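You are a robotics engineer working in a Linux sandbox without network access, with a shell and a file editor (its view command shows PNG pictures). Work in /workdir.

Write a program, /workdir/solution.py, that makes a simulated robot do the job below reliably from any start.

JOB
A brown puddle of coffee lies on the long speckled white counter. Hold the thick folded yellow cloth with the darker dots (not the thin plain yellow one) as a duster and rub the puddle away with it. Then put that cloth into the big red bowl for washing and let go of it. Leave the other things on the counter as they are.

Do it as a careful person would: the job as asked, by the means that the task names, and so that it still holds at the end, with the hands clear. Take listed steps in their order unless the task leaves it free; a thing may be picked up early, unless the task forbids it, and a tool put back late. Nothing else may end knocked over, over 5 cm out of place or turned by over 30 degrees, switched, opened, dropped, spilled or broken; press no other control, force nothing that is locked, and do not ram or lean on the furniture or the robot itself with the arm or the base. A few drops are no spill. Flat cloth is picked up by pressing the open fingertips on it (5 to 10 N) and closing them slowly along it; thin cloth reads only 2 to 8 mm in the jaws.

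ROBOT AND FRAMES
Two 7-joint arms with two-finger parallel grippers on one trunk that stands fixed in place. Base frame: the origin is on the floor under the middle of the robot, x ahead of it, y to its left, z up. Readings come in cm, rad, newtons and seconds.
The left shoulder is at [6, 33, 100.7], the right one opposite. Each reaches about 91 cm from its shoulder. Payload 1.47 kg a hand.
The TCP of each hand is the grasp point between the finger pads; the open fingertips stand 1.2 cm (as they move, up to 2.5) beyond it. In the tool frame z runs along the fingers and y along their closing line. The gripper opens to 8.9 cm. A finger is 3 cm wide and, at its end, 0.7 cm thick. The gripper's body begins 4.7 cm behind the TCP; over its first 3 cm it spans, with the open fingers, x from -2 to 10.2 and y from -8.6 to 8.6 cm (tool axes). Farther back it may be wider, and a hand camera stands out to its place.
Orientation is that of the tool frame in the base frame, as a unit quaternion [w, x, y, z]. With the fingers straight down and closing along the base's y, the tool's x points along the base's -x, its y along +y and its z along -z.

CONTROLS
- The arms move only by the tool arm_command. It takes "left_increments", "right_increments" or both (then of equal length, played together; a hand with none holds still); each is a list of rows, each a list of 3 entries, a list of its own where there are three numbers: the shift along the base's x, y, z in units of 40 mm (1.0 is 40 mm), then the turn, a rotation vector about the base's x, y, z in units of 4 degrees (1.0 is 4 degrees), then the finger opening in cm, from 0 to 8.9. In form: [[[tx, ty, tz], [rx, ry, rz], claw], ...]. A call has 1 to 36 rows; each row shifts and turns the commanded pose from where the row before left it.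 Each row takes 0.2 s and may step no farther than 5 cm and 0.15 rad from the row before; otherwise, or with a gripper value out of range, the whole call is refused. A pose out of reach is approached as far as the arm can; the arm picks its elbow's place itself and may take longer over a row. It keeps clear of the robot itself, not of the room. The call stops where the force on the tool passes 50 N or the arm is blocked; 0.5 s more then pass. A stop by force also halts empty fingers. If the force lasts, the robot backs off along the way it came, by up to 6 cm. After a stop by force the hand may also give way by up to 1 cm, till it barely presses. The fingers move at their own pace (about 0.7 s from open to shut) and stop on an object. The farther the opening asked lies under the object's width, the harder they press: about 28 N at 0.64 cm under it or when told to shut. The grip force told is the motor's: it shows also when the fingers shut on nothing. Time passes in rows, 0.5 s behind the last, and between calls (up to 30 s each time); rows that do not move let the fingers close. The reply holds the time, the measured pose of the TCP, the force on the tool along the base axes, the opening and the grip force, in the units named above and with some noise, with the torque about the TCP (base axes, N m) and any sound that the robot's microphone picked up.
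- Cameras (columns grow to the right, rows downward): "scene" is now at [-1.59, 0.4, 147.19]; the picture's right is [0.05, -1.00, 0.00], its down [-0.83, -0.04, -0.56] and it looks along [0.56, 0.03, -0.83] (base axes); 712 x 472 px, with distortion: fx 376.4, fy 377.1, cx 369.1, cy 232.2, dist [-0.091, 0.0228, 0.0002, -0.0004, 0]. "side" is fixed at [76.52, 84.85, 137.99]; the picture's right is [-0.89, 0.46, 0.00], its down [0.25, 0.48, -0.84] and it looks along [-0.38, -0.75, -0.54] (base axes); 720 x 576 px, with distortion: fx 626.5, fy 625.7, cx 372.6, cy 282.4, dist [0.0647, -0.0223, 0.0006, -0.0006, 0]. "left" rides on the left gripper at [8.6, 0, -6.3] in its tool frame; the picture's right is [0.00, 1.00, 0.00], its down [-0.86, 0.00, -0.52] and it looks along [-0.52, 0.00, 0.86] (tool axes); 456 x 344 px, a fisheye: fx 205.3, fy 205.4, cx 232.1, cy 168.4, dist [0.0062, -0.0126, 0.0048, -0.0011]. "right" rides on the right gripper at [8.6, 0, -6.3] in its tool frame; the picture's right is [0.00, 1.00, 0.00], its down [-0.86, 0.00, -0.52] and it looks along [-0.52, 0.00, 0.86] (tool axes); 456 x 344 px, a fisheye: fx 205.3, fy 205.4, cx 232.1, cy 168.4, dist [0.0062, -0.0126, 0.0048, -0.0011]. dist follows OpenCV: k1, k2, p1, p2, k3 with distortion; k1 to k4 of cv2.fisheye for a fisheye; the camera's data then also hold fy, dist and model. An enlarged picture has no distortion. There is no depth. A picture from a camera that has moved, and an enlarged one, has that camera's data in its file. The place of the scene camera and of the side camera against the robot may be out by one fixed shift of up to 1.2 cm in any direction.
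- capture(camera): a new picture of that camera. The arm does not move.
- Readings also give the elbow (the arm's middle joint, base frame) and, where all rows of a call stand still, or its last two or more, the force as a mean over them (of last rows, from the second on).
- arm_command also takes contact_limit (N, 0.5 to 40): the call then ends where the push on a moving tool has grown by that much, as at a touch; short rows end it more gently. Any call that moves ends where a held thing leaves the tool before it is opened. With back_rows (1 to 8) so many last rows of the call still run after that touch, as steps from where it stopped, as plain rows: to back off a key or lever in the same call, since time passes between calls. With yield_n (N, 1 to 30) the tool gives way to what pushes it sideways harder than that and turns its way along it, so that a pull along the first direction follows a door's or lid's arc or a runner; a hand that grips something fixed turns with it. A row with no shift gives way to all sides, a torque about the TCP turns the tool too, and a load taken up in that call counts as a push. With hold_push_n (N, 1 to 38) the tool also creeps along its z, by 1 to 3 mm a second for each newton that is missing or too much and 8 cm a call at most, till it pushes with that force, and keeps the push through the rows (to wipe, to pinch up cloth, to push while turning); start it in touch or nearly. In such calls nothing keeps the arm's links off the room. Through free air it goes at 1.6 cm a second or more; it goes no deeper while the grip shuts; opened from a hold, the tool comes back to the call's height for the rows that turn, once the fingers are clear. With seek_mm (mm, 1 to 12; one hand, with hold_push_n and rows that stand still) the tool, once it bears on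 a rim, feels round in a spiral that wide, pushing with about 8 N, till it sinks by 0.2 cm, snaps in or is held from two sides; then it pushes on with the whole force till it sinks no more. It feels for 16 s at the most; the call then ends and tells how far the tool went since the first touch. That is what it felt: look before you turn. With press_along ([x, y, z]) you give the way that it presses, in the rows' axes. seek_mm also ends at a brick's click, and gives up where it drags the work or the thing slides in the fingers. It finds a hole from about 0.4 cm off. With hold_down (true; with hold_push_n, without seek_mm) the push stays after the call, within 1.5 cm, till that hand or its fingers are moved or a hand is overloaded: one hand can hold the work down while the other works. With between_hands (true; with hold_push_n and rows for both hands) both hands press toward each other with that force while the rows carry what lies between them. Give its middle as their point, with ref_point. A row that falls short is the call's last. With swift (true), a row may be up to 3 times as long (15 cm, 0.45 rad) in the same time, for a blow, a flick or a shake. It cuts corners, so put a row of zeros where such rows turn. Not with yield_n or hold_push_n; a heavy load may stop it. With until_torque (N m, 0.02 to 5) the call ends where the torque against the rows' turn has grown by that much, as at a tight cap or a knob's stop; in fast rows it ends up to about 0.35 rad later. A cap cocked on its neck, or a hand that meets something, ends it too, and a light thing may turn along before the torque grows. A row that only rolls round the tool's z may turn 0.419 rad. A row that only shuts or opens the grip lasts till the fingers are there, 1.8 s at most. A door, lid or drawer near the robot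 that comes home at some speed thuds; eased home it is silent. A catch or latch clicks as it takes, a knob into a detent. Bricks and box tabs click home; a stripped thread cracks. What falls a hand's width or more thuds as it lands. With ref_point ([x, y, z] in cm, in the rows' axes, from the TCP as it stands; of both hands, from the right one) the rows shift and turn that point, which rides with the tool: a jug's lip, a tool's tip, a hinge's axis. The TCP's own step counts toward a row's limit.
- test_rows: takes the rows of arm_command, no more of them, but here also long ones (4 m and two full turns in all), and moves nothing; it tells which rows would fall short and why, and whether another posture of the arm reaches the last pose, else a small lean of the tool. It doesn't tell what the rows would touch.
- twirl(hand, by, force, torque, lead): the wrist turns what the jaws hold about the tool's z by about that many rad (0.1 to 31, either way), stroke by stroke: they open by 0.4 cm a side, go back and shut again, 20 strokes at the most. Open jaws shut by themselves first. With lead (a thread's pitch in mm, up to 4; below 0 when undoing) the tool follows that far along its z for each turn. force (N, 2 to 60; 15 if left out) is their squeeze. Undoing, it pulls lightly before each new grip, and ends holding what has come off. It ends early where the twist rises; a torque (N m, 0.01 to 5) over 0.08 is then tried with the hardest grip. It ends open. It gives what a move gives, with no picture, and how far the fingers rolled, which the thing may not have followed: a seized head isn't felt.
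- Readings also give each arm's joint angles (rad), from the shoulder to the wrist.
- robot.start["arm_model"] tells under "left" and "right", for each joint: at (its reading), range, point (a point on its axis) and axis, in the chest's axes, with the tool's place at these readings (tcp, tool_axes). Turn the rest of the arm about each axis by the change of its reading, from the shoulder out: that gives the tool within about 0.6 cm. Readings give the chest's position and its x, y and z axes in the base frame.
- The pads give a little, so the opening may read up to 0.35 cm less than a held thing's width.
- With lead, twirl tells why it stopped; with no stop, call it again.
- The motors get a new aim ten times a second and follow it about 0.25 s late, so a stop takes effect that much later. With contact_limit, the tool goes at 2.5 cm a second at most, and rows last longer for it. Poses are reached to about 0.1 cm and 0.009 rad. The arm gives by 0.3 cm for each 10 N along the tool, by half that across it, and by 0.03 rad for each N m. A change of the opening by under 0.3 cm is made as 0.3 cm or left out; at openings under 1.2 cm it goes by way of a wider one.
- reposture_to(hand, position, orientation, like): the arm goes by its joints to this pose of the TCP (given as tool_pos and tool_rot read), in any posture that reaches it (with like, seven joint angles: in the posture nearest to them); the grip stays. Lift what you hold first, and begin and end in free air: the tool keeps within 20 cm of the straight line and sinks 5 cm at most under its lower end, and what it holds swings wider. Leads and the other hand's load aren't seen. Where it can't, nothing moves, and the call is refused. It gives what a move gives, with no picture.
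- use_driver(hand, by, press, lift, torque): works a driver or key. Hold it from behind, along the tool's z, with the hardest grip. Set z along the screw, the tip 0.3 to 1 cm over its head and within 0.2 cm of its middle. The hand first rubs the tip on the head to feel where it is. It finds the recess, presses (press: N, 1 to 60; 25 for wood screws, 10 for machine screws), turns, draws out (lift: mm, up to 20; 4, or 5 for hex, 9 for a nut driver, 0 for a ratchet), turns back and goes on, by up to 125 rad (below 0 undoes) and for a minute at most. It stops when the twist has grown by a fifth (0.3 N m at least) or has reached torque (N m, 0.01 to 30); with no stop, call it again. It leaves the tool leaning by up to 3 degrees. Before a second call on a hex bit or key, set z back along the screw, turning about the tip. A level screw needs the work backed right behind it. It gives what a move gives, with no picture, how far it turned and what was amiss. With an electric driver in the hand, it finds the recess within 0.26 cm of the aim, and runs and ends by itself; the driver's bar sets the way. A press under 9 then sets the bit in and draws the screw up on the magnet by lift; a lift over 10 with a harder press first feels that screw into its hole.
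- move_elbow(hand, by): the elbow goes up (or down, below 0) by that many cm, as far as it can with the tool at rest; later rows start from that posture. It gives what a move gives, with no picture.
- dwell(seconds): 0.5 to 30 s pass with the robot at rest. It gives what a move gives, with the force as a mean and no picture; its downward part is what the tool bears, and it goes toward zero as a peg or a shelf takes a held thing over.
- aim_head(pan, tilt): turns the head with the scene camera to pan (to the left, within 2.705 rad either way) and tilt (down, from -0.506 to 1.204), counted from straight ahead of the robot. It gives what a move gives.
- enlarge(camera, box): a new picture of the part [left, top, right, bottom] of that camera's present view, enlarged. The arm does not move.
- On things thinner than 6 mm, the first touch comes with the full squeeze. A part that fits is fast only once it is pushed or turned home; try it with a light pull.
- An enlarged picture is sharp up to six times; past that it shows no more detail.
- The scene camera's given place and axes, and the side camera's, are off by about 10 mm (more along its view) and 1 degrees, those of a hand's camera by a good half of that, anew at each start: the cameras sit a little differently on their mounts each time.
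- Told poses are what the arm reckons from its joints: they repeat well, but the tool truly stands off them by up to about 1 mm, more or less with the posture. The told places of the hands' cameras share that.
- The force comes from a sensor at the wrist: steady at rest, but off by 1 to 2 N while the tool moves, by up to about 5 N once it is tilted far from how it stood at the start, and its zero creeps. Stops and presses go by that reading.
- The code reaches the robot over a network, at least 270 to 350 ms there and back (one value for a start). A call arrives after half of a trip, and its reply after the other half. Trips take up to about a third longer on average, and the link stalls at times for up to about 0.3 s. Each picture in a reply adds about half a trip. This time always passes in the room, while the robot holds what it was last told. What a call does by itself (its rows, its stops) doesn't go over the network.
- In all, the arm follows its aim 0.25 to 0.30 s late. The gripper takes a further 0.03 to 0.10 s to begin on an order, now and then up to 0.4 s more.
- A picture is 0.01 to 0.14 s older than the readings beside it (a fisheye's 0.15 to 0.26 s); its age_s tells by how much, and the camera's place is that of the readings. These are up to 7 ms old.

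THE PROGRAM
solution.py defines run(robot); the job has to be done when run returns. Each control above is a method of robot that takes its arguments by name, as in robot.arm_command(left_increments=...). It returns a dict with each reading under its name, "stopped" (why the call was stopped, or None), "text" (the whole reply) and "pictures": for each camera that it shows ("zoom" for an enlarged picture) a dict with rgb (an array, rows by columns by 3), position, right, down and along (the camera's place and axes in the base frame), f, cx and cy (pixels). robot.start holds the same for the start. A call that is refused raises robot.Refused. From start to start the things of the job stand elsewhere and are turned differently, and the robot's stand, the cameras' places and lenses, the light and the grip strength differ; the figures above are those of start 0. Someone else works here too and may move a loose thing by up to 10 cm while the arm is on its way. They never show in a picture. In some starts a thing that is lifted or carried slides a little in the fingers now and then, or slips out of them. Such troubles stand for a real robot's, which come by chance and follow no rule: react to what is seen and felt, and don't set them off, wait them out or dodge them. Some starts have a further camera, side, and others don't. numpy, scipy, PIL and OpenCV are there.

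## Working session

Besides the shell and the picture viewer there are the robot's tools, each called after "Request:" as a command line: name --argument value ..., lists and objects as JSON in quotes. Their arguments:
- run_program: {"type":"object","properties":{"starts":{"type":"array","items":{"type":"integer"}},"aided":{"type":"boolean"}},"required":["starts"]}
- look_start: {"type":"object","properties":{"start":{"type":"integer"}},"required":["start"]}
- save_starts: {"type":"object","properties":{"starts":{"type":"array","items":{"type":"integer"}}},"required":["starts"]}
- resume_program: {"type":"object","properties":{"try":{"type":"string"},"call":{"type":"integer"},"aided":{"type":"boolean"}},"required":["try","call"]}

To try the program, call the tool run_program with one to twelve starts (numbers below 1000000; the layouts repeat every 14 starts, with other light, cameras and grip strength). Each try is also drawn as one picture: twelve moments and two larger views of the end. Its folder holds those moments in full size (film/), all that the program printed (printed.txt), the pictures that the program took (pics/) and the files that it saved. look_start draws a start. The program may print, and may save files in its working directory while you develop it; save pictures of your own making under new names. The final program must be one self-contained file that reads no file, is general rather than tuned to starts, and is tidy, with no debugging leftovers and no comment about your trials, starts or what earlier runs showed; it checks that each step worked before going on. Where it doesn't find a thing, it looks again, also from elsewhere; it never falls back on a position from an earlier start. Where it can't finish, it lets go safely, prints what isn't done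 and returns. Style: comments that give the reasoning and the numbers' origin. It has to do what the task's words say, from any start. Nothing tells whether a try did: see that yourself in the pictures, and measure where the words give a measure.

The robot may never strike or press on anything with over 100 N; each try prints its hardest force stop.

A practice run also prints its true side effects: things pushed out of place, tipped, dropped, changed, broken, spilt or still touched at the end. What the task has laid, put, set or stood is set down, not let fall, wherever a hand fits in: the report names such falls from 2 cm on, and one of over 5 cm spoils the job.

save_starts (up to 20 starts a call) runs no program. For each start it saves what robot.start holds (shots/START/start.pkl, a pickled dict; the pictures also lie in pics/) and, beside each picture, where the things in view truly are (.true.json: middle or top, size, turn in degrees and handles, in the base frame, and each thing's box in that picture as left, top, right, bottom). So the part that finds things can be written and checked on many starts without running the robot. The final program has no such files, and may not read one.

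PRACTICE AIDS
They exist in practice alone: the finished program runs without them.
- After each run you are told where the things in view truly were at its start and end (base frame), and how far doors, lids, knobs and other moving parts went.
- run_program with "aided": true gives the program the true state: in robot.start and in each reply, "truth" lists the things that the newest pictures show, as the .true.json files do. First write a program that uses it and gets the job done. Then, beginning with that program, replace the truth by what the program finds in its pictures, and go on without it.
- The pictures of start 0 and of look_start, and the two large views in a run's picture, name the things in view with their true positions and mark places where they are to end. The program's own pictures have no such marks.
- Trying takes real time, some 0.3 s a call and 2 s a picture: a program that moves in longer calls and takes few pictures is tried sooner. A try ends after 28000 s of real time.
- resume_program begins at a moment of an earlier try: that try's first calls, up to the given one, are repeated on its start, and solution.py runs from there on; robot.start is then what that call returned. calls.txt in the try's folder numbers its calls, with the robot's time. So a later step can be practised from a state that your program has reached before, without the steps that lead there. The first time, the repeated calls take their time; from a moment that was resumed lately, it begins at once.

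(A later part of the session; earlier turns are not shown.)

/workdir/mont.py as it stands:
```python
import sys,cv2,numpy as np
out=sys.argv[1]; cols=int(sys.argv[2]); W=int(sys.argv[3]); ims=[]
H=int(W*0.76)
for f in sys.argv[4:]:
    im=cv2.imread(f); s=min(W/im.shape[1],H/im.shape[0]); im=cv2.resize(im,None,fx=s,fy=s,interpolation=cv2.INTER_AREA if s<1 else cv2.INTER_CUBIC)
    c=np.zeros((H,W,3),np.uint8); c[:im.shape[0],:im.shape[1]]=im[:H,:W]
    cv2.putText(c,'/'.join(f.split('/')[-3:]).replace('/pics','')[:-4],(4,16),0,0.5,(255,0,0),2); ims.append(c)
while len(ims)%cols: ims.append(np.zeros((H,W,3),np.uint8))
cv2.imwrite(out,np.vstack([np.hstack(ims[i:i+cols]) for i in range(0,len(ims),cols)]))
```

```bash
cd /workdir && ls runs/022_start2001 runs/022_start2001/pics | head -150; cat runs/022_start2001/log.txt | cut -c1-220 | head -200
```

```text
runs/022_start2001:
calls.txt
film
film.png
log.txt
pics
printed.txt
solution.py

runs/022_start2001/pics:
000_left.json
000_left.png
000_right.json
000_right.png
000_scene.json
000_scene.png
000_side.json
000_side.png
002_right.json
002_right.png
007_right.json
007_right.png
012_right.json
012_right.png
013_left.json
013_left.png
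021_right.json
021_right.png
028_right.json
028_right.png
032_right.json
032_right.png
035_right.json
035_right.png
038_right.json
038_right.png
041_right.json
041_right.png
044_right.json
044_right.png
047_right.json
047_right.png
053_left.json
053_left.png
057_right.json
057_right.png
060_right.json
060_right.png
065_right.json
065_right.png
068_right.json
068_right.png
073_right.json
073_right.png
076_right.json
076_right.png
081_right.json
081_right.png
085_right.json
085_right.png
090_right.json
090_right.png
093_right.json
093_right.png
098_right.json
098_right.png
101_right.json
101_right.png
106_right.json
106_right.png
109_right.json
109_right.png
114_right.json
114_right.png
117_right.json
117_right.png
122_right.json
122_right.png
125_right.json
125_right.png
130_right.json
130_right.png
133_right.json
133_right.png
137_right.json
137_right.png
survey top None
    find_puddle n=983 [51.46 -9.7 ]
    find_puddle n=1017 [51.25 -5.46]
    find_puddle n=1300 [55.64 -7.73]
    find_cloth c [ 48.89 -33.13] yaw -6 d 16.5 w 16.4 n 25
    find_bowl [53.8 18.2]
    find_edge 41.33684
work top 79.26537456956214
slide_cloth_to_edge top 79.26537456956214
look_at_cloth top 79.26537456956214
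      arm r t=3 [ 50.79 -37.47 100.99] w 8.88 F [0.2 0.3 0.1] elb [  8. -40. 129.] [ 1.22 -0.27 -1.2   2.   -0.27  1.25 -2.5 ] 
    find_cloth c [ 48.74 -33.06] yaw -7 d 15.8 w 16.5 n 25
    find_edge 41.036842
    find_puddle None
  -> look_at_cloth c [ 48.74 -33.06] yaw -7 d 15.8 w 16.5 n 25
touch_down top 79.26537456956214
      arm r t=5 [ 48.75 -33.05  93.27] w 8.88 F [0.  0.  0.2] elb [  9. -40. 130.] [ 1.23 -0.27 -1.17  2.25 -0.29  1.02 -2.47] 
      arm r t=6 [ 48.71 -33.04  88.33] w 8.88 F [-0.1  0.3 -0.1] elb [ 11. -37. 130.] [ 1.38 -0.13 -1.36  2.33 -0.17  0.85 -2.57] 
      arm r t=11 [ 48.74 -33.12  83.27] w 8.88 F [-0.1  0.2  0.8] elb [ 14. -27. 129.] [ 1.22  0.22 -1.22  2.37  0.33  0.72 -2.94] stopped in row 19 (right hand): the force on the tool changed by as much as was asked; th
  -> touch_down True
    find_cloth c [ 48.54 -35.14] yaw -7 d 15.4 w 19.7 n 13
drag top 80.06910723774101
      arm r t=14 [ 46.09 -22.16  83.23] w 8.93 F [ 0.6 -1.5  6.5] elb [ 11. -28. 130.] [ 1.45  0.11 -1.18  2.42  0.15  0.68 -2.67] 
      arm r t=16 [ 45.94 -22.12  88.92] w 8.88 F [-0.3  0.4  0. ] elb [ 10. -37. 130.] [ 1.44 -0.2  -1.15  2.37 -0.25  0.87 -2.36] 
look_at_cloth top 80.06910723774101
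      arm r t=18 [ 50.49 -26.81 101.87] w 8.88 F [ 0.1  0.3 -0.3] elb [ 10. -38. 130.] [ 1.34 -0.23 -1.1   1.99 -0.21  1.26 -2.31] 
    find_cloth c [ 46.06 -22.9 ] yaw 0 d 15.2 w 16.0 n 25
    find_edge 41.13684
    find_puddle n=1340 [54.84 -7.89]
  -> look_at_cloth c [ 46.06 -22.9 ] yaw 0 d 15.2 w 16.0 n 25
  -> slide_cloth_to_edge c [ 46.06 -22.9 ] yaw 0 d 15.2 w 16.0 n 25
grip_cloth top 80.06910723774101
    find_bowl [53.4 18. ]
      rep r t=21 [ 49.11 -44.95 110.06] w 8.88 F [ 0.   0.6 -0.1] elb [ 11. -52. 123.] [ 1.59 -0.63 -2.04  1.6   0.63  1.82 -1.96] 
      arm r t=23 [ 58.15 -44.93 107.16] w 8.88 F [ 0.   0.8 -0.1] elb [ 19. -54. 117.] [ 1.92 -0.89 -2.13  1.26  0.52  1.76 -1.84] 
      arm l t=27 [ 36.13  -9.   105.16] w 7.13 F [ 0.3 -0.3  0.3] elb [ 12.  26. 129.] 
      arm l t=29 [ 33.1  -19.89  96.95] w 7.13 F [0.2 0.2 0.1] elb [ 11.  23. 128.] 
      arm l t=31 [ 34.31 -23.05  81.57] w 7.13 F [-0.3 -0.1  0.8] elb [ 12.  13. 122.] 
check_cloth_stays top 80.06910723774101
    find_cloth c [ 45.92 -24.16] yaw -2 d 15.9 w 16.1 n 25
      arm l t=33 [ 39.28 -22.83  81.07] w 7.13 F [-0.2  0.1  0.2] elb [ 13.  10. 119.] 
      arm l t=36 [ 41.2  -22.78  81.06] w 6.91 F [-2.6  0.9 -0.1] elb [ 14.  10. 118.] stopped in row 9 (left hand): the force on the tool changed by as much as was asked; the commanded pose now lies on the row's line, a
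      arm l t=39 [ 40.28 -22.92  83.76] w 2.11 F [-0.1  0.7  0.3] elb [ 13.  11. 120.] 
      arm l t=41 [ 40.27 -22.96  83.74] w 2.11 F [-0.3  0.3  0.2] elb [ 13.  11. 120.] 
check_cloth_stays top 80.06910723774101
    find_cloth c [ 46.83 -23.05] yaw -2 d 16.5 w 17.9 n 23
rub top 80.06910723774101
      arm l t=44 [ 48.16 -22.9   86.25] w 2.09 F [-0.3  0.2 -0.2] elb [ 21.  14. 119.] 
      arm l t=46 [ 48.2  -22.89  85.52] w 2.04 F [-0.2  0.2  0.6] elb [ 21.  14. 118.] stopped in row 5 (left hand): the force on the tool changed by as much as was asked; the commanded pose now lies on the row's line, a
    find_bowl [52.6 15. ]
      arm l t=54 [ 48.32 -22.92  85.48] w 2.04 F [0.  1.6 5.3] elb [ 21.  14. 118.] 
    find_bowl [52.6 15. ]
      arm l t=61 [ 48.25 -22.91  85.49] w 2.04 F [0.3 0.8 4.9] elb [ 21.  14. 119.] 
    find_bowl [52.6 15. ]
      arm l t=68 [ 46.65 -22.95  85.48] w 2.04 F [-0.4  1.   5.8] elb [ 20.  14. 119.] 
    find_bowl [52.6 15. ]
      arm l t=76 [ 45.11 -23.01  85.5 ] w 1.99 F [0.  0.8 5. ] elb [ 20.  15. 120.] 
    find_bowl [52.6 15. ]
      arm l t=83 [ 45.09 -22.81  85.48] w 1.99 F [-0.5  1.8  5.6] elb [ 20.  15. 120.] 
    find_bowl [52.6 15. ]
    find_film n=0 
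put_in_bowl top 80.06910723774101
      arm l t=87 [ 52.95 -11.83 109.21] w 1.08 F [-0.1  0.   0. ] elb [ 17.  23. 127.] stopped in row 14 (left hand): the held thing left the tool; the commanded pose is now the measured one
      arm l t=90 [ 53.07  14.05 109.66] w 0.0 F [-0.3  0.   0.1] elb [  4.  33. 130.] 
PRINT Setback: the cloth is not in the fingers.
fetch_back top 80.06910723774101
      arm l t=92 [ 53.07  14.03 109.65] w 4.03 F [0.  0.1 0.2] elb [  4.  33. 130.] 
      arm l t=94 [ 54.19   7.99 109.64] w 4.03 F [ 0.   0.1 -0.2] elb [ 17.  28. 128.] 
look_into_bowl top 80.06910723774101
    find_bowl [53.8 17.6]
    find_cloth None
let_go top 80.06910723774101
      arm l t=99 [ 38.44   7.47 112.63] w 8.88 F [0.  0.1 0. ] elb [  5.  32. 130.] 
slide_cloth_to_edge top 80.06910723774101
look_at_cloth top 80.06910723774101
      arm r t=103 [ 50.68 -27.19 101.63] w 8.88 F [0.1 0.2 0. ] elb [  8. -24. 129.] [ 1.9   0.33 -1.92  1.99  0.32  1.28 -2.75] 
    find_cloth c [ 63.66 -12.29] yaw 11 d 17.6 w 18.6 n 20
      arm r t=105 [ 50.66 -16.56 101.8 ] w 8.88 F [ 0.2 -0.1  0.1] elb [  8. -22. 128.] [ 1.85  0.35 -1.67  1.89  0.36  1.31 -2.54] 
    find_cloth c [ 64.08 -13.63] yaw 9 d 17.3 w 18.0 n 23
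    find_edge 41.036842
    find_puddle None
  -> look_at_cloth c [ 64.08 -13.63] yaw 9 d 17.3 w 18.0 n 23
touch_down top 80.06910723774101
      arm r t=108 [ 59.35 -13.62  94.03] w 8.88 F [-0.1  0.5  0.4] elb [ 17. -17. 123.] [ 1.18  0.61 -1.08  1.63  0.56  1.26 -2.85] 
      arm r t=109 [ 59.46 -13.68  84.6 ] w 8.88 F [0.1 0.3 0.5] elb [ 19. -15. 121.] [ 1.15  0.72 -0.99  1.75  0.68  1.06 -2.93] 
      arm r t=111 [ 59.5  -13.58  83.33] w 8.88 F [0.  0.1 0.7] elb [ 19. -15. 120.] [ 1.13  0.73 -0.96  1.75  0.7   1.04 -2.93] stopped in row 6 (right hand): the force on the tool changed by as much as was asked; the c
  -> touch_down True
    find_cloth c [ 68.2  -15.33] yaw -6 d 28.1 w 20.0 n 10
      arm r t=113 [ 59.4  -13.55  89.31] w 8.88 F [-0.3  0.6  0.1] elb [ 18. -16. 122.] [ 1.17  0.65 -1.03  1.7   0.61  1.15 -2.88] 
look_at_cloth top 80.06910723774101
      arm r t=115 [ 50.56 -18.05 101.78] w 8.88 F [-0.3  0.1  0.5] elb [  8. -24. 129.] [ 1.93  0.28 -1.74  1.92  0.3   1.28 -2.53] 
    find_cloth c [ 63.94 -13.44] yaw 11 d 17.1 w 18.0 n 21
    find_edge 41.13684
    find_puddle None
  -> look_at_cloth c [ 63.94 -13.44] yaw 11 d 17.1 w 18.0 n 21
touch_down top 80.06910723774101
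      arm r t=117 [ 59.42 -13.43  94.  ] w 8.88 F [-0.2  0.4  0.2] elb [ 17. -18. 124.] [ 1.15  0.58 -1.03  1.63  0.52  1.24 -2.83] 
      arm r t=118 [ 59.36 -13.42  84.6 ] w 8.88 F [-0.1  0.3  0.4] elb [ 19. -16. 121.] [ 1.13  0.7  -0.95  1.75  0.65  1.05 -2.91] 
      arm r t=121 [ 59.36 -13.43  83.31] w 8.88 F [-0.2  0.   0.8] elb [ 19. -15. 121.] [ 1.11  0.71 -0.93  1.76  0.66  1.02 -2.91] stopped in row 6 (right hand): the force on the tool changed by as much as was asked; th
  -> touch_down True
    find_cloth c [ 68.06 -11.73] yaw 0 d 26.2 w 29.8 n 12
      arm r t=122 [ 59.38 -13.44  89.37] w 8.88 F [-0.2  0.4  0. ] elb [ 18. -17. 123.] [ 1.15  0.63 -1.    1.7   0.58  1.14 -2.86] 
look_at_cloth top 80.06910723774101
      arm r t=124 [ 50.66 -17.67 101.69] w 8.88 F [-0.1  0.3  0.1] elb [  9. -26. 129.] [ 1.96  0.21 -1.73  1.92  0.22  1.25 -2.46] 
    find_cloth c [ 63.92 -13.46] yaw 11 d 17.3 w 18.1 n 21
    find_edge 41.036842
    find_puddle None
  -> look_at_cloth c [ 63.92 -13.46] yaw 11 d 17.3 w 18.1 n 21
touch_down top 80.06910723774101
      arm r t=126 [ 59.25 -13.55  94.09] w 8.88 F [0.1 0.  0.4] elb [ 17. -19. 124.] [ 1.15  0.56 -1.    1.64  0.49  1.23 -2.81] 
      arm r t=128 [ 59.23 -13.35  84.54] w 8.88 F [0.  0.3 0.5] elb [ 19. -16. 122.] [ 1.11  0.68 -0.92  1.76  0.62  1.03 -2.89] 
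      arm r t=130 [ 59.28 -13.43  83.34] w 8.88 F [-0.1 -0.1  0.8] elb [ 19. -16. 121.] [ 1.09  0.69 -0.9   1.77  0.63  1.   -2.9 ] stopped in row 6 (right hand): the force on the tool changed by as much as was asked; th
  -> touch_down True
    find_cloth c [ 67.98 -11.83] yaw 0 d 26.2 w 29.6 n 13
      arm r t=132 [ 59.16 -13.34  89.3 ] w 8.88 F [ 0.  -0.1  0. ] elb [ 18. -17. 123.] [ 1.14  0.61 -0.97  1.72  0.55  1.12 -2.85] 
look_at_cloth top 80.06910723774101
      arm r t=134 [ 50.51 -17.84 101.81] w 8.88 F [-0.5  0.8  0.1] elb [ 12. -35. 130.] [ 1.74 -0.13 -1.35  1.92 -0.13  1.25 -2.19] 
    find_cloth c [ 64.04 -13.44] yaw 11 d 17.2 w 18.1 n 22
    find_edge 41.13684
    find_puddle None
  -> look_at_cloth c [ 64.04 -13.44] yaw 11 d 17.2 w 18.1 n 22
touch_down top 80.06910723774101
      arm r t=136 [ 59.45 -13.54  94.18] w 8.88 F [-0.2  0.2  0.4] elb [ 18. -19. 124.] [ 1.14  0.56 -1.    1.64  0.49  1.22 -2.81] 
      arm r t=139 [ 59.49 -13.31  84.5 ] w 8.88 F [-0.1  0.2  0.3] elb [ 19. -16. 121.] [ 1.11  0.68 -0.92  1.75  0.62  1.03 -2.89] 
      arm r t=141 [ 59.52 -13.35  83.32] w 8.88 F [0.2 0.  1.1] elb [ 20. -16. 121.] [ 1.09  0.7  -0.9   1.76  0.63  1.   -2.89] stopped in row 6 (right hand): the force on the tool changed by as much as was asked; the c
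  -> touch_down True
    find_cloth c [ 68.31 -15.5 ] yaw -5 d 28.2 w 20.5 n 12
      arm r t=143 [ 59.46 -13.37  89.31] w 8.88 F [ 0.3  0.4 -0.2] elb [ 18. -17. 123.] [ 1.13  0.61 -0.96  1.71  0.55  1.12 -2.85] 
look_at_cloth top 80.06910723774101
      arm r t=144 [ 50.51 -17.39 101.74] w 8.88 F [-0.5  1.9  0.4] elb [ 11. -34. 130.] [ 1.74 -0.12 -1.35  1.92 -0.12  1.25 -2.2 ] 
    find_cloth c [ 63.98 -13.5 ] yaw 10 d 17.2 w 18.0 n 19
    find_edge 41.036842
    find_puddle None
  -> look_at_cloth c [ 63.98 -13.5 ] yaw 10 d 17.2 w 18.0 n 19
touch_down top 80.06910723774101
      arm r t=147 [ 59.47 -13.86  93.99] w 8.88 F [-0.1  0.1  0.1] elb [ 18. -19. 124.] [ 1.14  0.56 -1.01  1.64  0.5   1.23 -2.82] 
      arm r t=148 [ 59.41 -13.52  84.65] w 8.88 F [0.2 0.3 0.3] elb [ 19. -16. 121.] [ 1.11  0.68 -0.92  1.75  0.62  1.03 -2.88] 
      arm r t=150 [ 59.44 -13.51  83.3 ] w 8.88 F [0.  0.  0.8] elb [ 20. -16. 121.] [ 1.09  0.69 -0.9   1.76  0.64  1.01 -2.89] stopped in row 7 (right hand): the force on the tool changed by as much as was asked; the c
  -> touch_down True
    find_cloth c [ 68.14 -11.81] yaw 0 d 26.2 w 29.8 n 11
      arm r t=152 [ 59.25 -13.48  89.27] w 8.88 F [-0.1  0.2 -0.1] elb [ 18. -17. 123.] [ 1.14  0.61 -0.97  1.72  0.55  1.12 -2.84] 
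look_at_cloth top 80.06910723774101
      arm r t=154 [ 50.56 -17.56 101.74] w 8.88 F [-0.5  1.3  0.1] elb [ 11. -34. 130.] [ 1.73 -0.1  -1.35  1.92 -0.11  1.25 -2.2 ] 
    find_cloth c [ 64.05 -13.45] yaw 9 d 17.2 w 18.0 n 22
    find_edge 41.13684
    find_puddle None
  -> look_at_cloth c [ 64.05 -13.45] yaw 9 d 17.2 w 18.0 n 22
touch_down top 80.06910723774101
      arm r t=156 [ 59.46 -13.7   94.13] w 8.88 F [0.3 0.2 1.1] elb [ 18. -18. 124.] [ 1.14  0.56 -1.    1.63  0.5   1.23 -2.81] 
      arm r t=157 [ 59.49 -13.45  84.51] w 8.88 F [0.1 0.  0.6] elb [ 19. -16. 121.] [ 1.1   0.69 -0.92  1.75  0.62  1.03 -2.88] 
      arm r t=159 [ 59.53 -13.44  83.35] w 8.88 F [0.  0.  0.6] elb [ 20. -16. 121.] [ 1.09  0.7  -0.9   1.75  0.64  1.01 -2.88] stopped in row 6 (right hand): the force on the tool changed by as much as was asked; the c
  -> touch_down True
    find_cloth c [ 68.33 -15.52] yaw -6 d 28.1 w 20.3 n 11
      arm r t=161 [ 59.48 -13.39  89.27] w 8.88 F [-0.1  0.5 -0.2] elb [ 18. -17. 123.] [ 1.13  0.61 -0.97  1.71  0.55  1.12 -2.84] 
look_at_cloth top 80.06910723774101
      arm r t=163 [ 50.46 -17.42 101.79] w 8.88 F [-0.8  2.5  0.4] elb [ 12. -35. 130.] [ 1.77 -0.14 -1.37  1.92 -0.14  1.25 -2.18] 
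    find_cloth c [ 64.27 -13.56] yaw 9 d 17.4 w 18.1 n 21
    find_edge 41.23684
    find_puddle None
  -> look_at_cloth c [ 64.27 -13.56] yaw 9 d 17.4 w 18.1 n 21
touch_down top 80.06910723774101
      arm r t=165 [ 59.74 -14.06  94.03] w 8.88 F [-0.1  0.2  1. ] elb [ 18. -19. 124.] [ 1.13  0.56 -1.    1.64  0.5   1.22 -2.81] 
      arm r t=167 [ 59.51 -13.48  84.6 ] w 8.88 F [0.  0.5 0.4] elb [ 19. -16. 121.] [ 1.11  0.68 -0.93  1.75  0.63  1.03 -2.88] 
      arm r t=169 [ 59.6  -13.49  83.3 ] w 8.88 F [0.1 0.1 0.8] elb [ 20. -16. 121.] [ 1.09  0.7  -0.9   1.76  0.64  1.01 -2.89] stopped in row 7 (right hand): the force on the tool changed by as much as was asked; the c
  -> touch_down True
    find_cloth c [ 68.2  -11.89] yaw 0 d 26.4 w 29.6 n 11
      arm r t=170 [ 59.53 -13.47  89.28] w 8.88 F [0.  0.1 0. ] elb [ 18. -17. 123.] [ 1.13  0.62 -0.98  1.71  0.56  1.12 -2.84] 
look_at_cloth top 80.06910723774101
      arm r t=173 [ 50.62 -17.72 101.79] w 8.88 F [0.2 0.4 0.3] elb [ 11. -34. 130.] [ 1.76 -0.1  -1.38  1.91 -0.1   1.26 -2.21] 
    find_cloth c [ 64.15 -13.44] yaw 9 d 17.2 w 17.9 n 21
    find_edge 41.13684
    find_puddle None
  -> look_at_cloth c [ 64.15 -13.44] yaw 9 d 17.2 w 17.9 n 21
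touch_down top 80.06910723774101
      arm r t=175 [ 59.63 -13.56  94.12] w 8.88 F [ 0.4 -0.3  1. ] elb [ 18. -19. 124.] [ 1.12  0.56 -0.99  1.63  0.5   1.23 -2.79] 
      arm r t=177 [ 59.53 -13.43  84.54] w 8.88 F [0.4 0.1 0.5] elb [ 19. -16. 122.] [ 1.09  0.67 -0.9   1.75  0.61  1.02 -2.87] 
      arm r t=179 [ 59.52 -13.32  83.31] w 8.88 F [-0.3  0.3  1. ] elb [ 20. -16. 121.] [ 1.09  0.7  -0.9   1.76  0.64  1.   -2.88] stopped in row 6 (right hand): the force on the tool changed by as much as was asked; th
  -> touch_down True
    find_cloth c [ 68.32 -12.12] yaw 0 d 26.4 w 29.6 n 12
      arm r t=181 [ 59.48 -13.43  89.19] w 8.88 F [0.  0.3 0.4] elb [ 18. -17. 123.] [ 1.13  0.61 -0.96  1.71  0.55  1.11 -2.84] 
look_at_cloth top 80.06910723774101
      arm r t=184 [ 50.56 -17.6  101.89] w 8.88 F [0.2 0.  0.4] elb [ 11. -34. 130.] [ 1.74 -0.12 -1.35  1.92 -0.13  1.25 -2.19] 
    find_cloth c [ 64.11 -13.46] yaw 10 d 17.3 w 17.9 n 19
    find_edge 41.036842
    find_puddle None
  -> look_at_cloth c [ 64.11 -13.46] yaw 10 d 17.3 w 17.9 n 19
touch_down top 80.06910723774101
      arm r t=186 [ 59.52 -13.48  94.06] w 8.88 F [0.  0.  1.3] elb [ 18. -18. 124.] [ 1.15  0.56 -1.01  1.64  0.51  1.23 -2.81] 
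      arm r t=188 [ 59.55 -13.56  84.59] w 8.88 F [0.1 0.3 0.5] elb [ 19. -16. 121.] [ 1.1   0.68 -0.92  1.75  0.63  1.03 -2.89] 
      arm r t=190 [ 59.58 -13.6   83.33] w 8.88 F [-0.2  0.   1.1] elb [ 20. -16. 121.] [ 1.09  0.69 -0.9   1.76  0.64  1.   -2.89] stopped in row 6 (right hand): the force on the tool changed by as much as was asked; th
  -> touch_down True
    find_cloth c [ 68.18 -11.8 ] yaw 0 d 26.4 w 29.6 n 11
      arm r t=192 [ 59.58 -13.6   89.37] w 8.88 F [0.  0.1 0.4] elb [ 18. -18. 123.] [ 1.13  0.61 -0.97  1.71  0.56  1.12 -2.85] 
look_at_cloth top 80.06910723774101
      arm r t=194 [ 50.39 -17.44 101.69] w 8.88 F [-0.8  1.9  0.5] elb [ 12. -35. 130.] [ 1.75 -0.13 -1.35  1.92 -0.13  1.25 -2.18] 
    find_cloth c [ 64.04 -13.44] yaw 9 d 17.2 w 18.0 n 22
    find_edge 40.936844
    find_puddle None
  -> look_at_cloth c [ 64.04 -13.44] yaw 9 d 17.2 w 18.0 n 22
touch_down top 80.06910723774101
```

```bash
cd /workdir && sed -n 305,365p main.py; cat hook.py; cat runs/022_start2001/calls.txt | cut -c1-150 | sed -n 44,70p; python3 mont.py v/a.png 3 600 runs/022_start2001/pics/053_left.png runs/022_start2001/pics/057_right.png runs/022_start2001/pics/060_right.png runs/022_start2001/pics/065_right.png runs/022_start2001/pics/073_right.png runs/022_start2001/pics/076_right.png
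```

```text
class Job:
    def __init__(self, robot):
        self.robot = robot
        self.left, self.right = Arm(robot, 'left'), Arm(robot, 'right')
        self.top = self.edge = None                  # the counter's height and the x of its front edge
        self.puddle = self.bowl = self.cloth = None  # the puddle's points; the others' middles
        self.top_felt = self.taken = self.rubbed = self.clean = self.placed = False

    # -------- finding the things

    def scene(self):
        return self.robot.capture(camera='scene')['pictures']['scene']

    def views(self):
        """New pictures: from where the cameras are, then with free hands and head sweeping the counter."""
        yield self.right.look()
        yield self.left.look()
        yield self.scene()
        for arm, y in ((self.right, -45), (self.left, 45), (self.right, -15), (self.left, 15)):
            if not arm.holds_cloth():
                arm.go([arm.home[0], y, arm.home[2]], pointing_down(), OPEN, slack=20)
                yield arm.look()
            self.robot.aim_head(pan=y / 100, tilt=0.9)
            yield self.scene()

    def search(self, name, finder, at_hand=()):
        """What the finder finds in the pictures at hand, or else in new ones."""
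        for pictures in (at_hand, self.views()):
            for pic in pictures:
                found = finder(pic)
                if found is not None:
                    return found
        raise Unfinished(f'the {name} was not found')

    def survey(self):
        """Find everything roughly. The counter's height is where two lines of sight to the puddle meet."""
        left, right, scene = (self.robot.start['pictures'][name] for name in ('left', 'right', 'scene'))
        usual_top, rays = 85, []  # any usual counter height serves to pick the puddle out

        def sight(pic):
            puddle = find_puddle(pic, usual_top)
            if puddle is not None and all(np.linalg.norm(pic['position'] - origin) > 15 for origin, _ in rays):
                rays.append((pic['position'], np.r_[puddle.mean(0), usual_top] - pic['position']))
            return crossing(rays)[2] if len(rays) > 1 else None

        top = self.search('puddle', sight, (right, left, scene))
        self.puddle = self.search('puddle', lambda pic: find_puddle(pic, top), (right, left, scene))
        self.cloth = self.search('dotted cloth', lambda pic: find_cloth(pic, top), (right, scene, left)).centre
        self.bowl = self.search('red bowl', lambda pic: find_bowl(pic, top), (left, scene, right))
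        x, y = self.puddle.mean(0)
        self.edge = self.search("counter's edge", lambda pic: find_edge(pic, top, (x - 35, x, y - 30, y + 30)),
                                (right, left, scene))
        self.top = top

    def follow_bowl(self, pic, slack=0):
        """Note where the bowl stands now, if that differs by more than this view's error."""
        bowl = find_bowl(pic, self.top, around(self.bowl, 30))
        if bowl is not None and np.linalg.norm(bowl - self.bowl) > slack:
            self.bowl = bowl



# ======== practice hook
import builtins, sys
np.set_printoptions(precision=2, suppress=True, linewidth=200)
def LOG(*a):
    with open('log.txt', 'a') as f: builtins.print(*a, file=f)
def print(*a):
    LOG('PRINT', *a); builtins.print(*a)
def _short(r):
    if isinstance(r, Cloth): return 'c %s yaw %.0f d %.1f w %.1f n %d' % (r.centre, r.yaw, r.depth, r.width, r.dots)
    if isinstance(r, np.ndarray) and r.ndim == 2: return 'n=%d %s' % (len(r), r.mean(0) if len(r) else '')
    return r
def _wrap(name):
    f = globals()[name]
    def g(*a, **k):
        r = f(*a, **k); LOG('   ', name, _short(r)); return r
    globals()[name] = g
for _n in ('find_cloth', 'find_bowl', 'find_film', 'find_edge', 'find_puddle'): _wrap(_n)
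STAGE = ['']
def _wrapm(name):
    f = getattr(Job, name)
    def g(self, *a, **k):
        LOG(name, 'top', self.top); STAGE.append(name)
        try: r = f(self, *a, **k)
        finally: STAGE.pop()
        if r is not None: LOG('  ->', name, _short(r))
        return r
    setattr(Job, name, g)
for _n in [n for n in vars(Job) if not n.startswith('_') and n not in ('views', 'scene', 'look_down', 'search', 'follow_bowl') and callable(getattr(Job, n))]: _wrapm(_n)
_run = run
TAMPER = None
def run(robot):
    last = {}
    class Spy:
        Refused = robot.Refused
        def __getattr__(s, name):
            f = getattr(robot, name)
            if not callable(f): return f
            def g(**kw):
                try: rep = TAMPER(robot, name, kw) if TAMPER else None; rep = rep or f(**kw)
                except robot.Refused as e: LOG('      REFUSED', name, e); raise
                if name in ('arm_command', 'reposture_to'):
                    h = kw.get('hand') or ('left' if 'left_increments' in kw else 'right')
                    LOG('      %s %s t=%.0f' % (name[:3], h[0], rep['clock']), np.array(rep[h + '_tool_pos']), 'w', rep[h + '_gripper_width'], 'F', np.array(rep[h + '_contact_force']), 'elb', np.round(rep[h + '_elbow']), *([np.array(rep[h + '_joint angles'])] if h == 'right' else []), rep['stopped'] or '')
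                t = rep.get('truth')
                if t:
                    t = t['things'] if isinstance(t, dict) else t
                    now = {a['name'][:4]: (a['centre'], a['yaw'], a['tilt']) for a in t if a['name'] in ('folded cleaning cloth', 'drip bowl')}
                    new = {k: v for k, v in now.items() if k not in last or np.abs(np.subtract(v[0], last[k][0])).max() > 0.35}
                    if new: LOG('      T', new); last.update(new)
                return rep
            return g
    _run(Spy())
44 105.4 s arm_command
45 105.7 s capture
46 107.5 s arm_command
47 109.0 s arm_command
48 111.1 s arm_command
49 111.4 s capture
50 112.8 s arm_command
51 114.6 s arm_command
52 114.9 s capture
53 116.9 s arm_command
54 118.5 s arm_command
55 120.6 s arm_command
56 120.9 s capture
57 122.5 s arm_command
58 124.2 s arm_command
59 124.5 s capture
60 126.3 s arm_command
61 127.8 s arm_command
62 129.9 s arm_command
63 130.2 s capture
64 131.6 s arm_command
65 133.6 s arm_command
66 133.9 s capture
67 136.5 s arm_command
68 138.7 s arm_command
69 140.8 s arm_command
70 141.1 s capture
```

View /workdir/v/a.png

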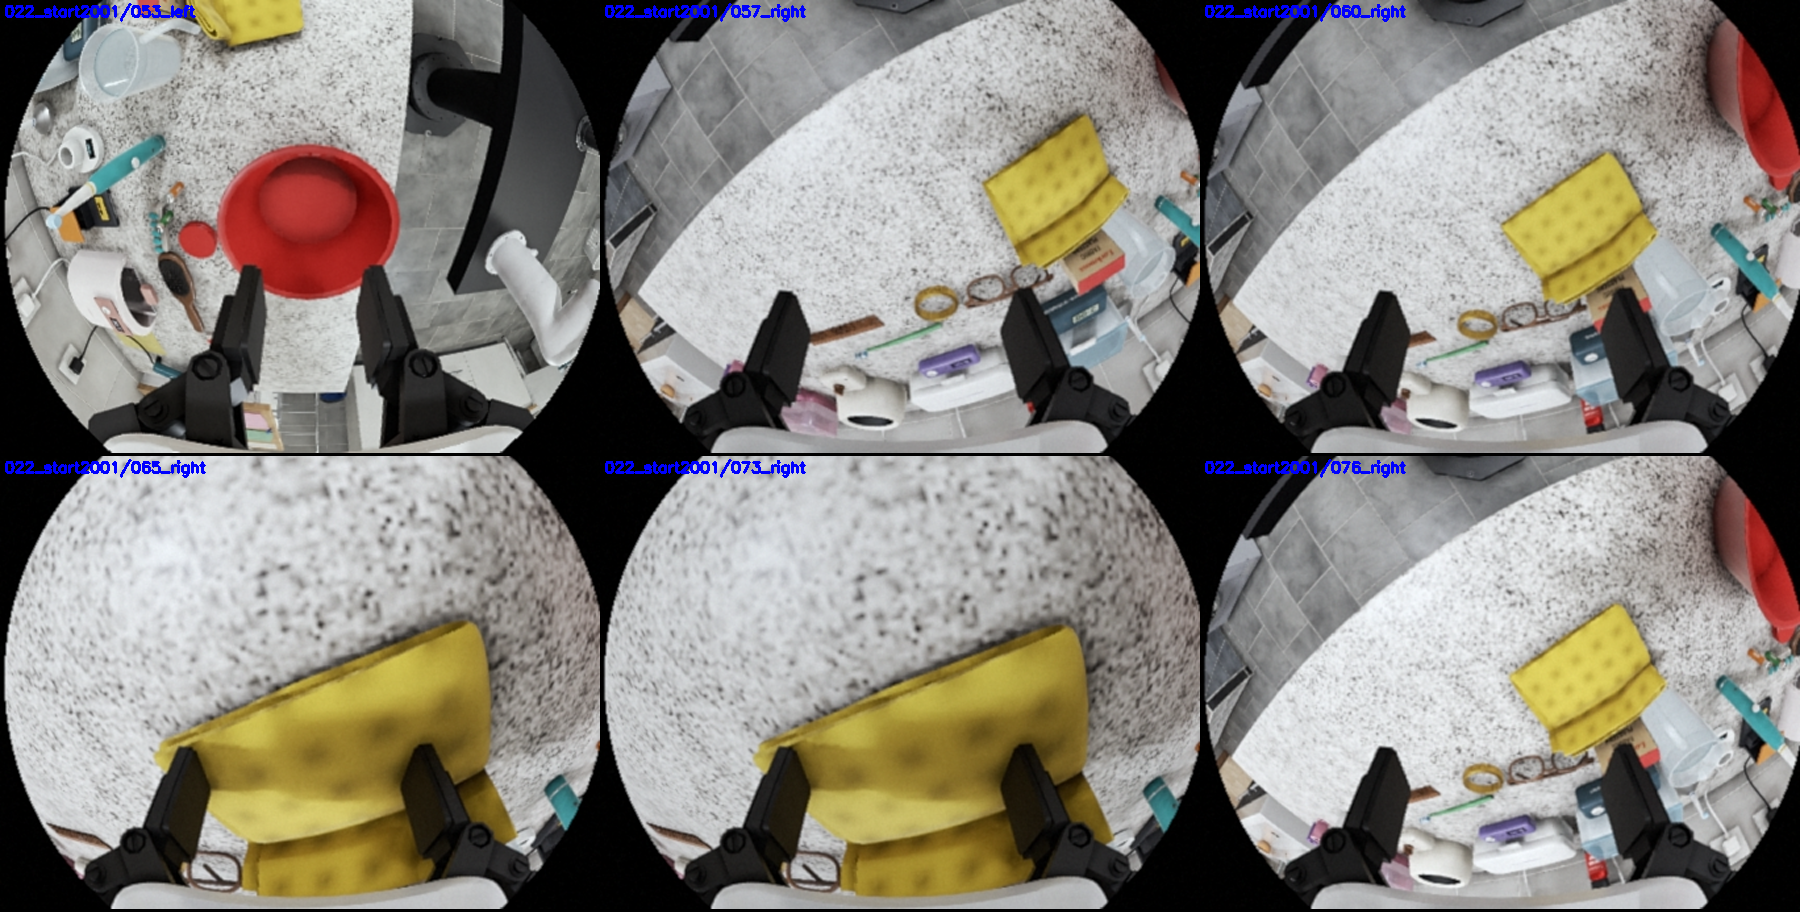

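View /workdir/runs/022_start2001/film.png

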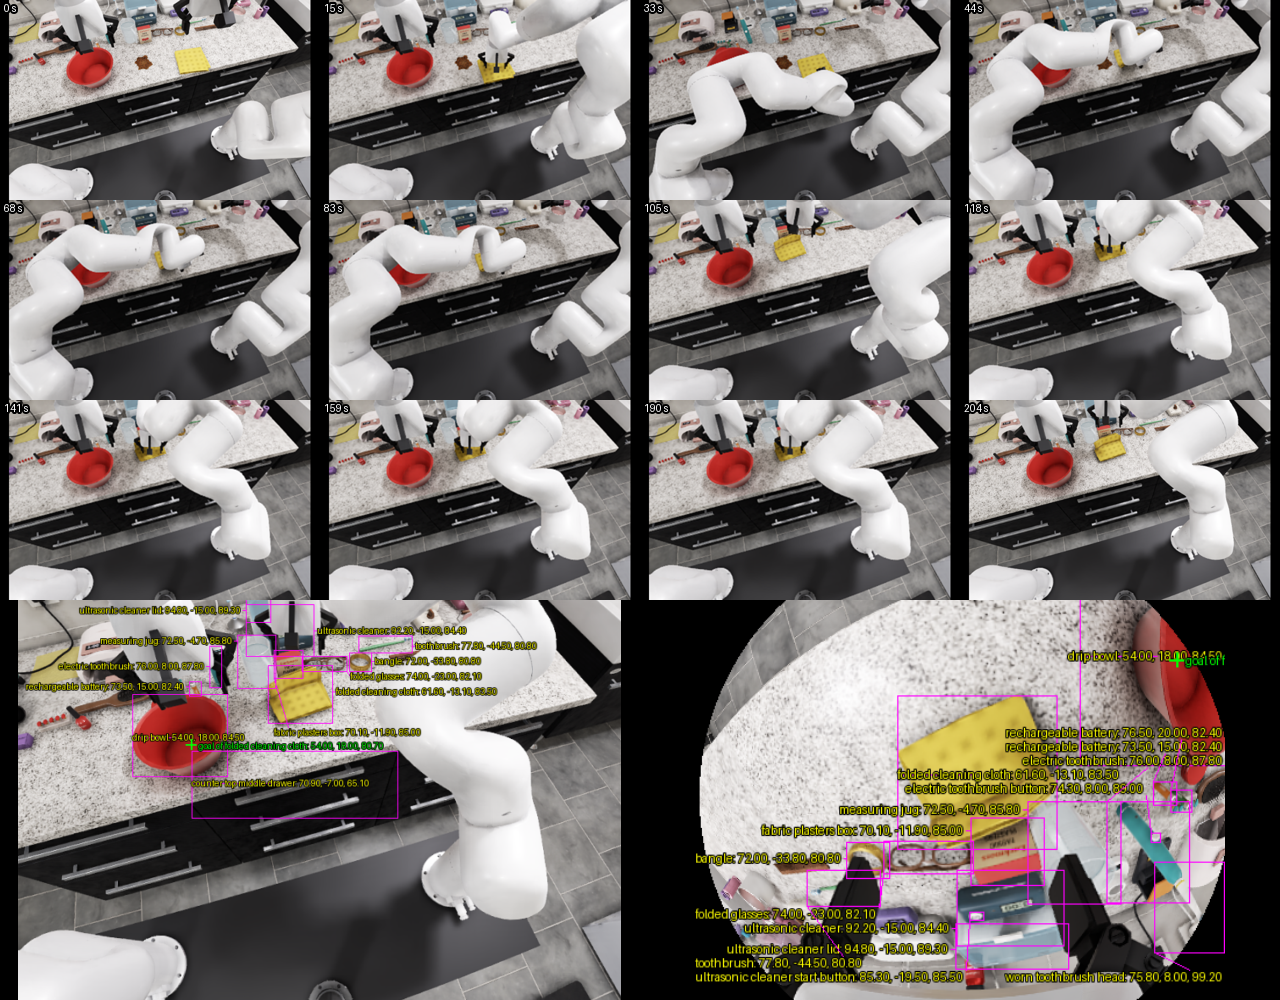

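```bash
cd /workdir && grep -n -A28 "^put_in_bowl" runs/022_start2012/log.txt | cut -c1-200 | head -60; echo ......; cut -c1-170 runs/022_start2004/log.txt | grep -v "arm r" | tail -90
```

```text
62:put_in_bowl top 80.04910723774101
63-      arm l t=85 [ 50.62 -10.97 101.48] w 0.0 F [ 0.1 -0.1 -0.8] elb [ 15.  24. 127.] stopped in row 10 (left hand): the held thing left the tool; the commanded pose is now the measured one
64-PRINT Setback: the cloth is not in the fingers.
65-fetch_back top 80.04910723774101
66-      arm l t=87 [ 50.57 -10.94 109.61] w 4.03 F [ 0.  -0.4 -0.8] elb [ 15.  24. 128.] 
67-      arm l t=89 [ 54.42  -5.08 109.76] w 4.03 F [ 0.  -0.4  0. ] elb [ 24.  21. 121.] 
68-look_into_bowl top 80.04910723774101
69-    find_bowl [53.6 27. ]
70-    find_cloth c [ 53.53 -13.28] yaw 0 d 9.0 w 14.8 n 12
71-  -> look_into_bowl c [ 53.53 -13.28] yaw 0 d 9.0 w 14.8 n 12
72-let_go top 80.04910723774101
73-      arm l t=93 [ 36.37  14.92 113.45] w 8.88 F [-0.2 -0.3 -0.5] elb [ -1.  34. 130.] 
74-slide_cloth_to_edge top 80.04910723774101
75-look_at_cloth top 80.04910723774101
76-      arm r t=97 [ 50.86 -17.54 101.64] w 8.88 F [-0.2  0.6  0.2] elb [ 10. -29. 130.] [ 2.02  0.1  -1.74  1.92  0.11  1.24 -2.37] 
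77-    find_cloth c [ 52.53 -13.38] yaw 0 d 8.8 w 15.4 n 11
78-    find_edge 41.52771
79-    find_puddle None
80-  -> look_at_cloth c [ 52.53 -13.38] yaw 0 d 8.8 w 15.4 n 11
81-touch_down top 80.04910723774101
82-      arm r t=99 [ 50.57 -13.33  94.09] w 8.88 F [-0.5  0.   0.1] elb [ 17. -37. 128.] [ 2.31 -0.31 -1.79  2.01 -0.35  1.08 -2.47] 
83-      arm r t=101 [ 50.6  -13.31  89.08] w 8.88 F [-0.3  0.9 -0.1] elb [ 19. -38. 127.] [ 2.42 -0.38 -1.92  2.08 -0.44  0.97 -2.4 ] 
84-      arm r t=105 [ 50.67 -13.37  84.47] w 8.88 F [ 0.1  0.5 -0.3] elb [ 21. -38. 126.] [ 2.52 -0.47 -2.04  2.12 -0.55  0.88 -2.33] stopped in row 17 (right hand): the force on the tool changed by 
85-  -> touch_down True
86-    find_cloth c [ 51.49 -13.66] yaw -3 d 9.7 w 12.3 n 6
87-drag top 80.04910723774101
88-      arm r t=109 [ 41.05 -18.27  83.2 ] w 8.93 F [2.  1.5 7. ] elb [ 12. -40. 129.] [ 1.75 -0.31 -1.38  2.54 -0.48  0.72 -2.39] 
89-      arm r t=110 [ 40.8  -18.36  88.88] w 8.88 F [ 0.4  0.5 -0.6] elb [ 11. -44. 128.] [ 1.56 -0.46 -1.12  2.47 -0.52  0.95 -2.34] 
90-look_at_cloth top 80.04910723774101
--
127:put_in_bowl top 80.04910723774101
128-      arm l t=152 [ 53.45  -7.51 109.58] w 1.99 F [-0.3 -0.3 -1. ] elb [ 17.  27. 128.] 
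129-      arm l t=156 [ 53.57  23.8  109.74] w 2.04 F [-0.1 -0.5 -0.5] elb [  0.  31. 130.] 
130-lower_into_bowl top 80.04910723774101
131-      arm l t=157 [ 50.25  27.79 109.64] w 2.04 F [-0.1 -0.5 -1.1] elb [ -4.  31. 129.] 
132-    find_bowl [54.2 27.8]
133-    find_bowl [54.2 25. ]
134-      arm l t=159 [ 51.2   27.84 107.63] w 2.04 F [-0.2 -0.1 -1.1] elb [ -3.  31. 129.] 
135-      arm l t=167 [51.22 27.82 90.64] w 1.99 F [-1.2 -0.3  0. ] elb [  5.  31. 130.] 
136-    find_bowl None
137-      arm l t=169 [51.21 27.82 90.62] w 4.01 F [-0.2 -0.2 -0.6] elb [  5.  31. 130.] 
138-      arm l t=172 [ 47.25  27.85 102.62] w 3.96 F [-0.2 -0.3 -0.8] elb [ -6.  31. 128.] 
139-      arm l t=173 [ 49.73  27.81 109.59] w 3.96 F [ 0.  -0.2 -1.1] elb [ -4.  31. 129.] 
140-look_into_bowl top 80.04910723774101
141-    find_bowl [54.2 27.8]
142-    find_cloth c [53.55 28.19] yaw -3 d 11.1 w 15.6 n 7
143-  -> look_into_bowl c [53.55 28.19] yaw -3 d 11.1 w 15.6 n 7
144-withdraw top 80.04910723774101
145-let_go top 80.04910723774101
146-      arm l t=178 [ 36.22  14.75 113.73] w 8.83 F [-0.1  0.  -0.4] elb [ -0.  35. 130.] 
147-      arm r t=179 [ 58.52 -40.05 107.1 ] w 8.88 F [ 0.6  0.3 -0.7] elb [ 18. -53. 119.] [ 1.9  -0.81 -2.09  1.44  0.57  1.63 -1.87] 
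......
slide_cloth_to_edge top 78.02582876908711
look_at_cloth top 78.02582876908711
    find_cloth c [ 54.67 -24.25] yaw 26 d 16.2 w 15.8 n 24
    find_edge 41.104153
    find_puddle None
  -> look_at_cloth c [ 54.67 -24.25] yaw 26 d 16.2 w 15.8 n 24
touch_down top 78.02582876908711
  -> touch_down True
    find_cloth c [ 53.28 -24.28] yaw 25 d 12.4 w 13.3 n 9
drag top 80.02910723774102
look_at_cloth top 80.02910723774102
    find_cloth c [ 46.8  -13.47] yaw -1 d 15.2 w 14.7 n 23
    find_edge 41.20415
    find_puddle n=1232 [54.64  1.05]
  -> look_at_cloth c [ 46.8  -13.47] yaw -1 d 15.2 w 14.7 n 23
touch_down top 80.02910723774102
  -> touch_down True
    find_cloth c [ 45.34 -13.96] yaw -2 d 12.5 w 14.8 n 12
drag top 80.02910723774102
look_at_cloth top 80.02910723774102
    find_cloth c [ 45.8  -13.48] yaw 0 d 15.4 w 14.6 n 22
    find_edge 41.30415
    find_puddle n=1237 [54.6   1.01]
  -> look_at_cloth c [ 45.8  -13.48] yaw 0 d 15.4 w 14.6 n 22
  -> slide_cloth_to_edge c [ 45.8  -13.48] yaw 0 d 15.4 w 14.6 n 22
grip_cloth top 80.02910723774102
    find_bowl [51.2 28.4]
      rep r t=35 [ 49.3  -35.51 110.  ] w 8.88 F [-0.2 -0.5  1. ] elb [ 10. -47. 127.] [ 1.5  -0.42 -1.9   1.87  0.79  1.68 -2.03] 
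      arm l t=40 [ 36.32   0.48 105.08] w 7.11 F [-0.1  0.7  0.6] elb [  8.  32. 130.] 
      arm l t=43 [ 33.23 -10.55  96.97] w 7.11 F [0.  0.  0.1] elb [  7.  30. 130.] 
      arm l t=45 [ 34.48 -13.55  81.29] w 7.11 F [ 0.5 -0.2 -0.6] elb [ 12.  18. 126.] 
check_cloth_stays top 80.02910723774102
    find_cloth c [ 45.57 -12.98] yaw 1 d 16.3 w 16.0 n 24
      arm l t=47 [ 39.47 -13.37  81.34] w 7.11 F [ 0.4  1.4 -0.4] elb [ 13.  15. 123.] 
      arm l t=50 [ 41.18 -13.51  81.32] w 6.93 F [-1.8  0.9  0. ] elb [ 14.  15. 123.] stopped in row 9 (left hand): the force on the tool changed by as much as was asked
      arm l t=53 [ 40.28 -13.35  83.63] w 2.04 F [ 0.6  0.7 -0.5] elb [ 13.  16. 124.] 
      arm l t=55 [ 40.2  -13.37  83.66] w 2.01 F [ 0.3  0.8 -0.4] elb [ 13.  16. 124.] 
check_cloth_stays top 80.02910723774102
    find_cloth c [ 46.36 -12.98] yaw 1 d 17.1 w 16.0 n 20
rub top 80.02910723774102
      arm l t=59 [ 47.91 -13.39  86.15] w 2.01 F [-0.1  0.7 -0.6] elb [ 18.  20. 124.] 
      arm l t=61 [ 47.94 -13.42  85.39] w 2.01 F [0.1 0.7 0.1] elb [ 19.  20. 124.] stopped in row 5 (left hand): the force on the tool changed by as much as was asked; t
    find_bowl [49.6 27. ]
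      arm l t=68 [ 48.08 -13.43  85.34] w 2.01 F [-0.1  2.7  7.1] elb [ 19.  20. 124.] 
    find_bowl [49.6 27. ]
      arm l t=75 [ 47.88 -13.31  85.37] w 2.01 F [-0.2  1.5  5.6] elb [ 19.  20. 124.] 
    find_bowl [49.6 27. ]
      arm l t=82 [ 46.48 -13.26  85.37] w 2.01 F [-0.2  2.5  6.1] elb [ 18.  20. 124.] 
    find_bowl [49.6 27. ]
      arm l t=89 [ 44.94 -13.41  85.38] w 2.04 F [0.1 2.6 6.3] elb [ 18.  20. 125.] 
    find_bowl [49.6 27. ]
      arm l t=96 [ 44.91 -13.46  85.39] w 2.04 F [0.3 0.7 5.1] elb [ 18.  20. 125.] 
    find_bowl [49.6 27. ]
    find_film n=0 
put_in_bowl top 80.02910723774102
      arm l t=100 [ 53.22  -2.87 109.23] w 2.01 F [ 0.4  0.7 -0.8] elb [ 12.  28. 129.] 
      arm l t=104 [ 53.28  24.37 109.65] w 2.01 F [ 0.4  0.4 -0.9] elb [  1.  35. 130.] 
lower_into_bowl top 80.02910723774102
      arm l t=105 [ 48.21  28.41 109.55] w 2.01 F [ 0.3  0.5 -0.3] elb [ -5.  37. 128.] 
    find_bowl [51.8 30. ]
      arm l t=107 [ 48.84  29.92 109.73] w 2.01 F [0.2 0.6 0.1] elb [ -5.  37. 128.] 
    find_bowl [51.8 30. ]
    find_bowl [49.6 27. ]
      arm l t=109 [ 48.84  30.06 107.59] w 2.01 F [ 0.3  0.8 -0.6] elb [ -4.  37. 128.] 
      arm l t=115 [48.8  30.05 96.67] w 2.01 F [ 0.2  0.5 -0.5] elb [ -1.  36. 129.] stopped in row 24 (left hand): the force on the tool changed by as much as was asked;
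    find_bowl [49.6 27. ]
      arm l t=118 [ 48.78  30.02 109.65] w 2.01 F [ 1.2  0.7 -0.5] elb [ -5.  37. 128.] 
      arm l t=119 [ 50.76  30.08 109.61] w 2.01 F [ 0.1  0.5 -0.1] elb [ -3.  37. 129.] 
    find_bowl [52. 30.]
    find_bowl [49.6 27. ]
      arm l t=122 [ 51.1   30.01 107.57] w 2.01 F [ 0.6  0.7 -0.6] elb [ -2.  36. 129.] 
      arm l t=127 [51.14 29.95 97.02] w 2.01 F [-0.3  0.   0.6] elb [  1.  35. 130.] stopped in row 24 (left hand): the force on the tool changed by as much as was asked;
    find_bowl [49.6 27. ]
      arm l t=130 [ 51.09  29.98 109.56] w 2.01 F [ 0.2  0.3 -1. ] elb [ -2.  36. 129.] 
      arm l t=131 [ 53.02  30.04 109.65] w 2.01 F [ 0.3  0.2 -0.1] elb [ -0.  36. 130.] 
    find_bowl [52.4 29.8]
    find_bowl [49.6 27. ]
      arm l t=134 [ 53.34  29.74 107.63] w 2.01 F [ 0.   0.2 -0.4] elb [  0.  36. 130.] 
      arm l t=142 [53.43 29.75 92.21] w 2.01 F [ 0.3 -0.4  0.8] elb [  6.  34. 130.] stopped in row 34 (left hand): the force on the tool changed by as much as was asked;
    find_bowl [49.6 26.8]
      arm l t=144 [53.33 29.72 92.19] w 3.96 F [ 0.5  0.5 -0.5] elb [  6.  34. 130.] 
      arm l t=147 [ 49.36  29.78 104.21] w 3.96 F [ 0.4  0.3 -0.3] elb [ -3.  37. 129.] 
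      arm l t=148 [ 47.96  29.71 109.57] w 3.96 F [ 0.7  0.5 -0.6] elb [ -5.  37. 128.] 
look_into_bowl top 80.02910723774102
    find_bowl [51.4 29.6]
    find_cloth c [54.   30.61] yaw 0 d 7.4 w 13.8 n 4
  -> look_into_bowl c [54.   30.61] yaw 0 d 7.4 w 13.8 n 4
withdraw top 80.02910723774102
let_go top 80.02910723774102
      arm l t=152 [ 34.12  19.1  118.88] w 8.88 F [-0.2  0.4  0.1] elb [  1.  40. 129.] 
```

```bash
cd /workdir && cat res.sh; ./res.sh 022 4 450; for f in runs/019_*/log.txt; do echo $f; grep -m1 find_edge $f; grep -A22 "PRINT Setback" $f | grep -m2 -E "find_cloth c|T \{" | cut -c1-200; done
```

```text
#!/bin/bash
# last pictures of the given run
python3 mont.py v/a.png $2 $3 $(for d in runs/$1_start*; do ls $d/film/11_*.png; done)
runs/019_start1003/log.txt
    find_edge 41.239227
    find_cloth c [50.2   9.33] yaw -5 d 15.4 w 14.8 n 23
      T {'fold': ([52.1, -3.6, 81.0], -92.0, 0)}
runs/019_start1005/log.txt
    find_edge 40.135185
    find_cloth c [53.64 11.5 ] yaw 0 d 15.2 w 12.0 n 18
    find_cloth c [53.57  8.59] yaw -2 d 15.4 w 14.5 n 17
runs/019_start1006/log.txt
    find_edge 35.175247
    find_cloth c [45.14 22.3 ] yaw -40 d 21.7 w 11.1 n 16
runs/019_start1007/log.txt
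    find_edge 40.023865
    find_cloth c [ 54.57 -10.03] yaw -2 d 13.8 w 10.9 n 8
    find_cloth c [ 54.84 -11.98] yaw -19 d 14.2 w 17.4 n 16
runs/019_start1008/log.txt
    find_edge 41.1632
    find_cloth c [52.75 13.47] yaw -6 d 14.8 w 9.6 n 12
    find_cloth c [52.77 12.23] yaw -5 d 14.7 w 9.8 n 13
runs/019_start1009/log.txt
    find_edge 40.863174
    find_cloth c [46.52 20.74] yaw 38 d 14.8 w 14.9 n 22
    find_cloth c [46.75 19.58] yaw 39 d 14.6 w 14.9 n 21
runs/019_start1010/log.txt
    find_edge 40.333576
    find_cloth c [49.65  9.54] yaw 5 d 15.4 w 14.7 n 25
      T {'fold': ([50.2, -3.7, 81.0], 95.0, 0)}
runs/019_start1011/log.txt
    find_edge 35.707817
      T {'fold': ([44.0, 21.9, 82.9], -102.0, 0)}
    find_cloth c [44.36 21.65] yaw -12 d 15.5 w 14.5 n 20
```

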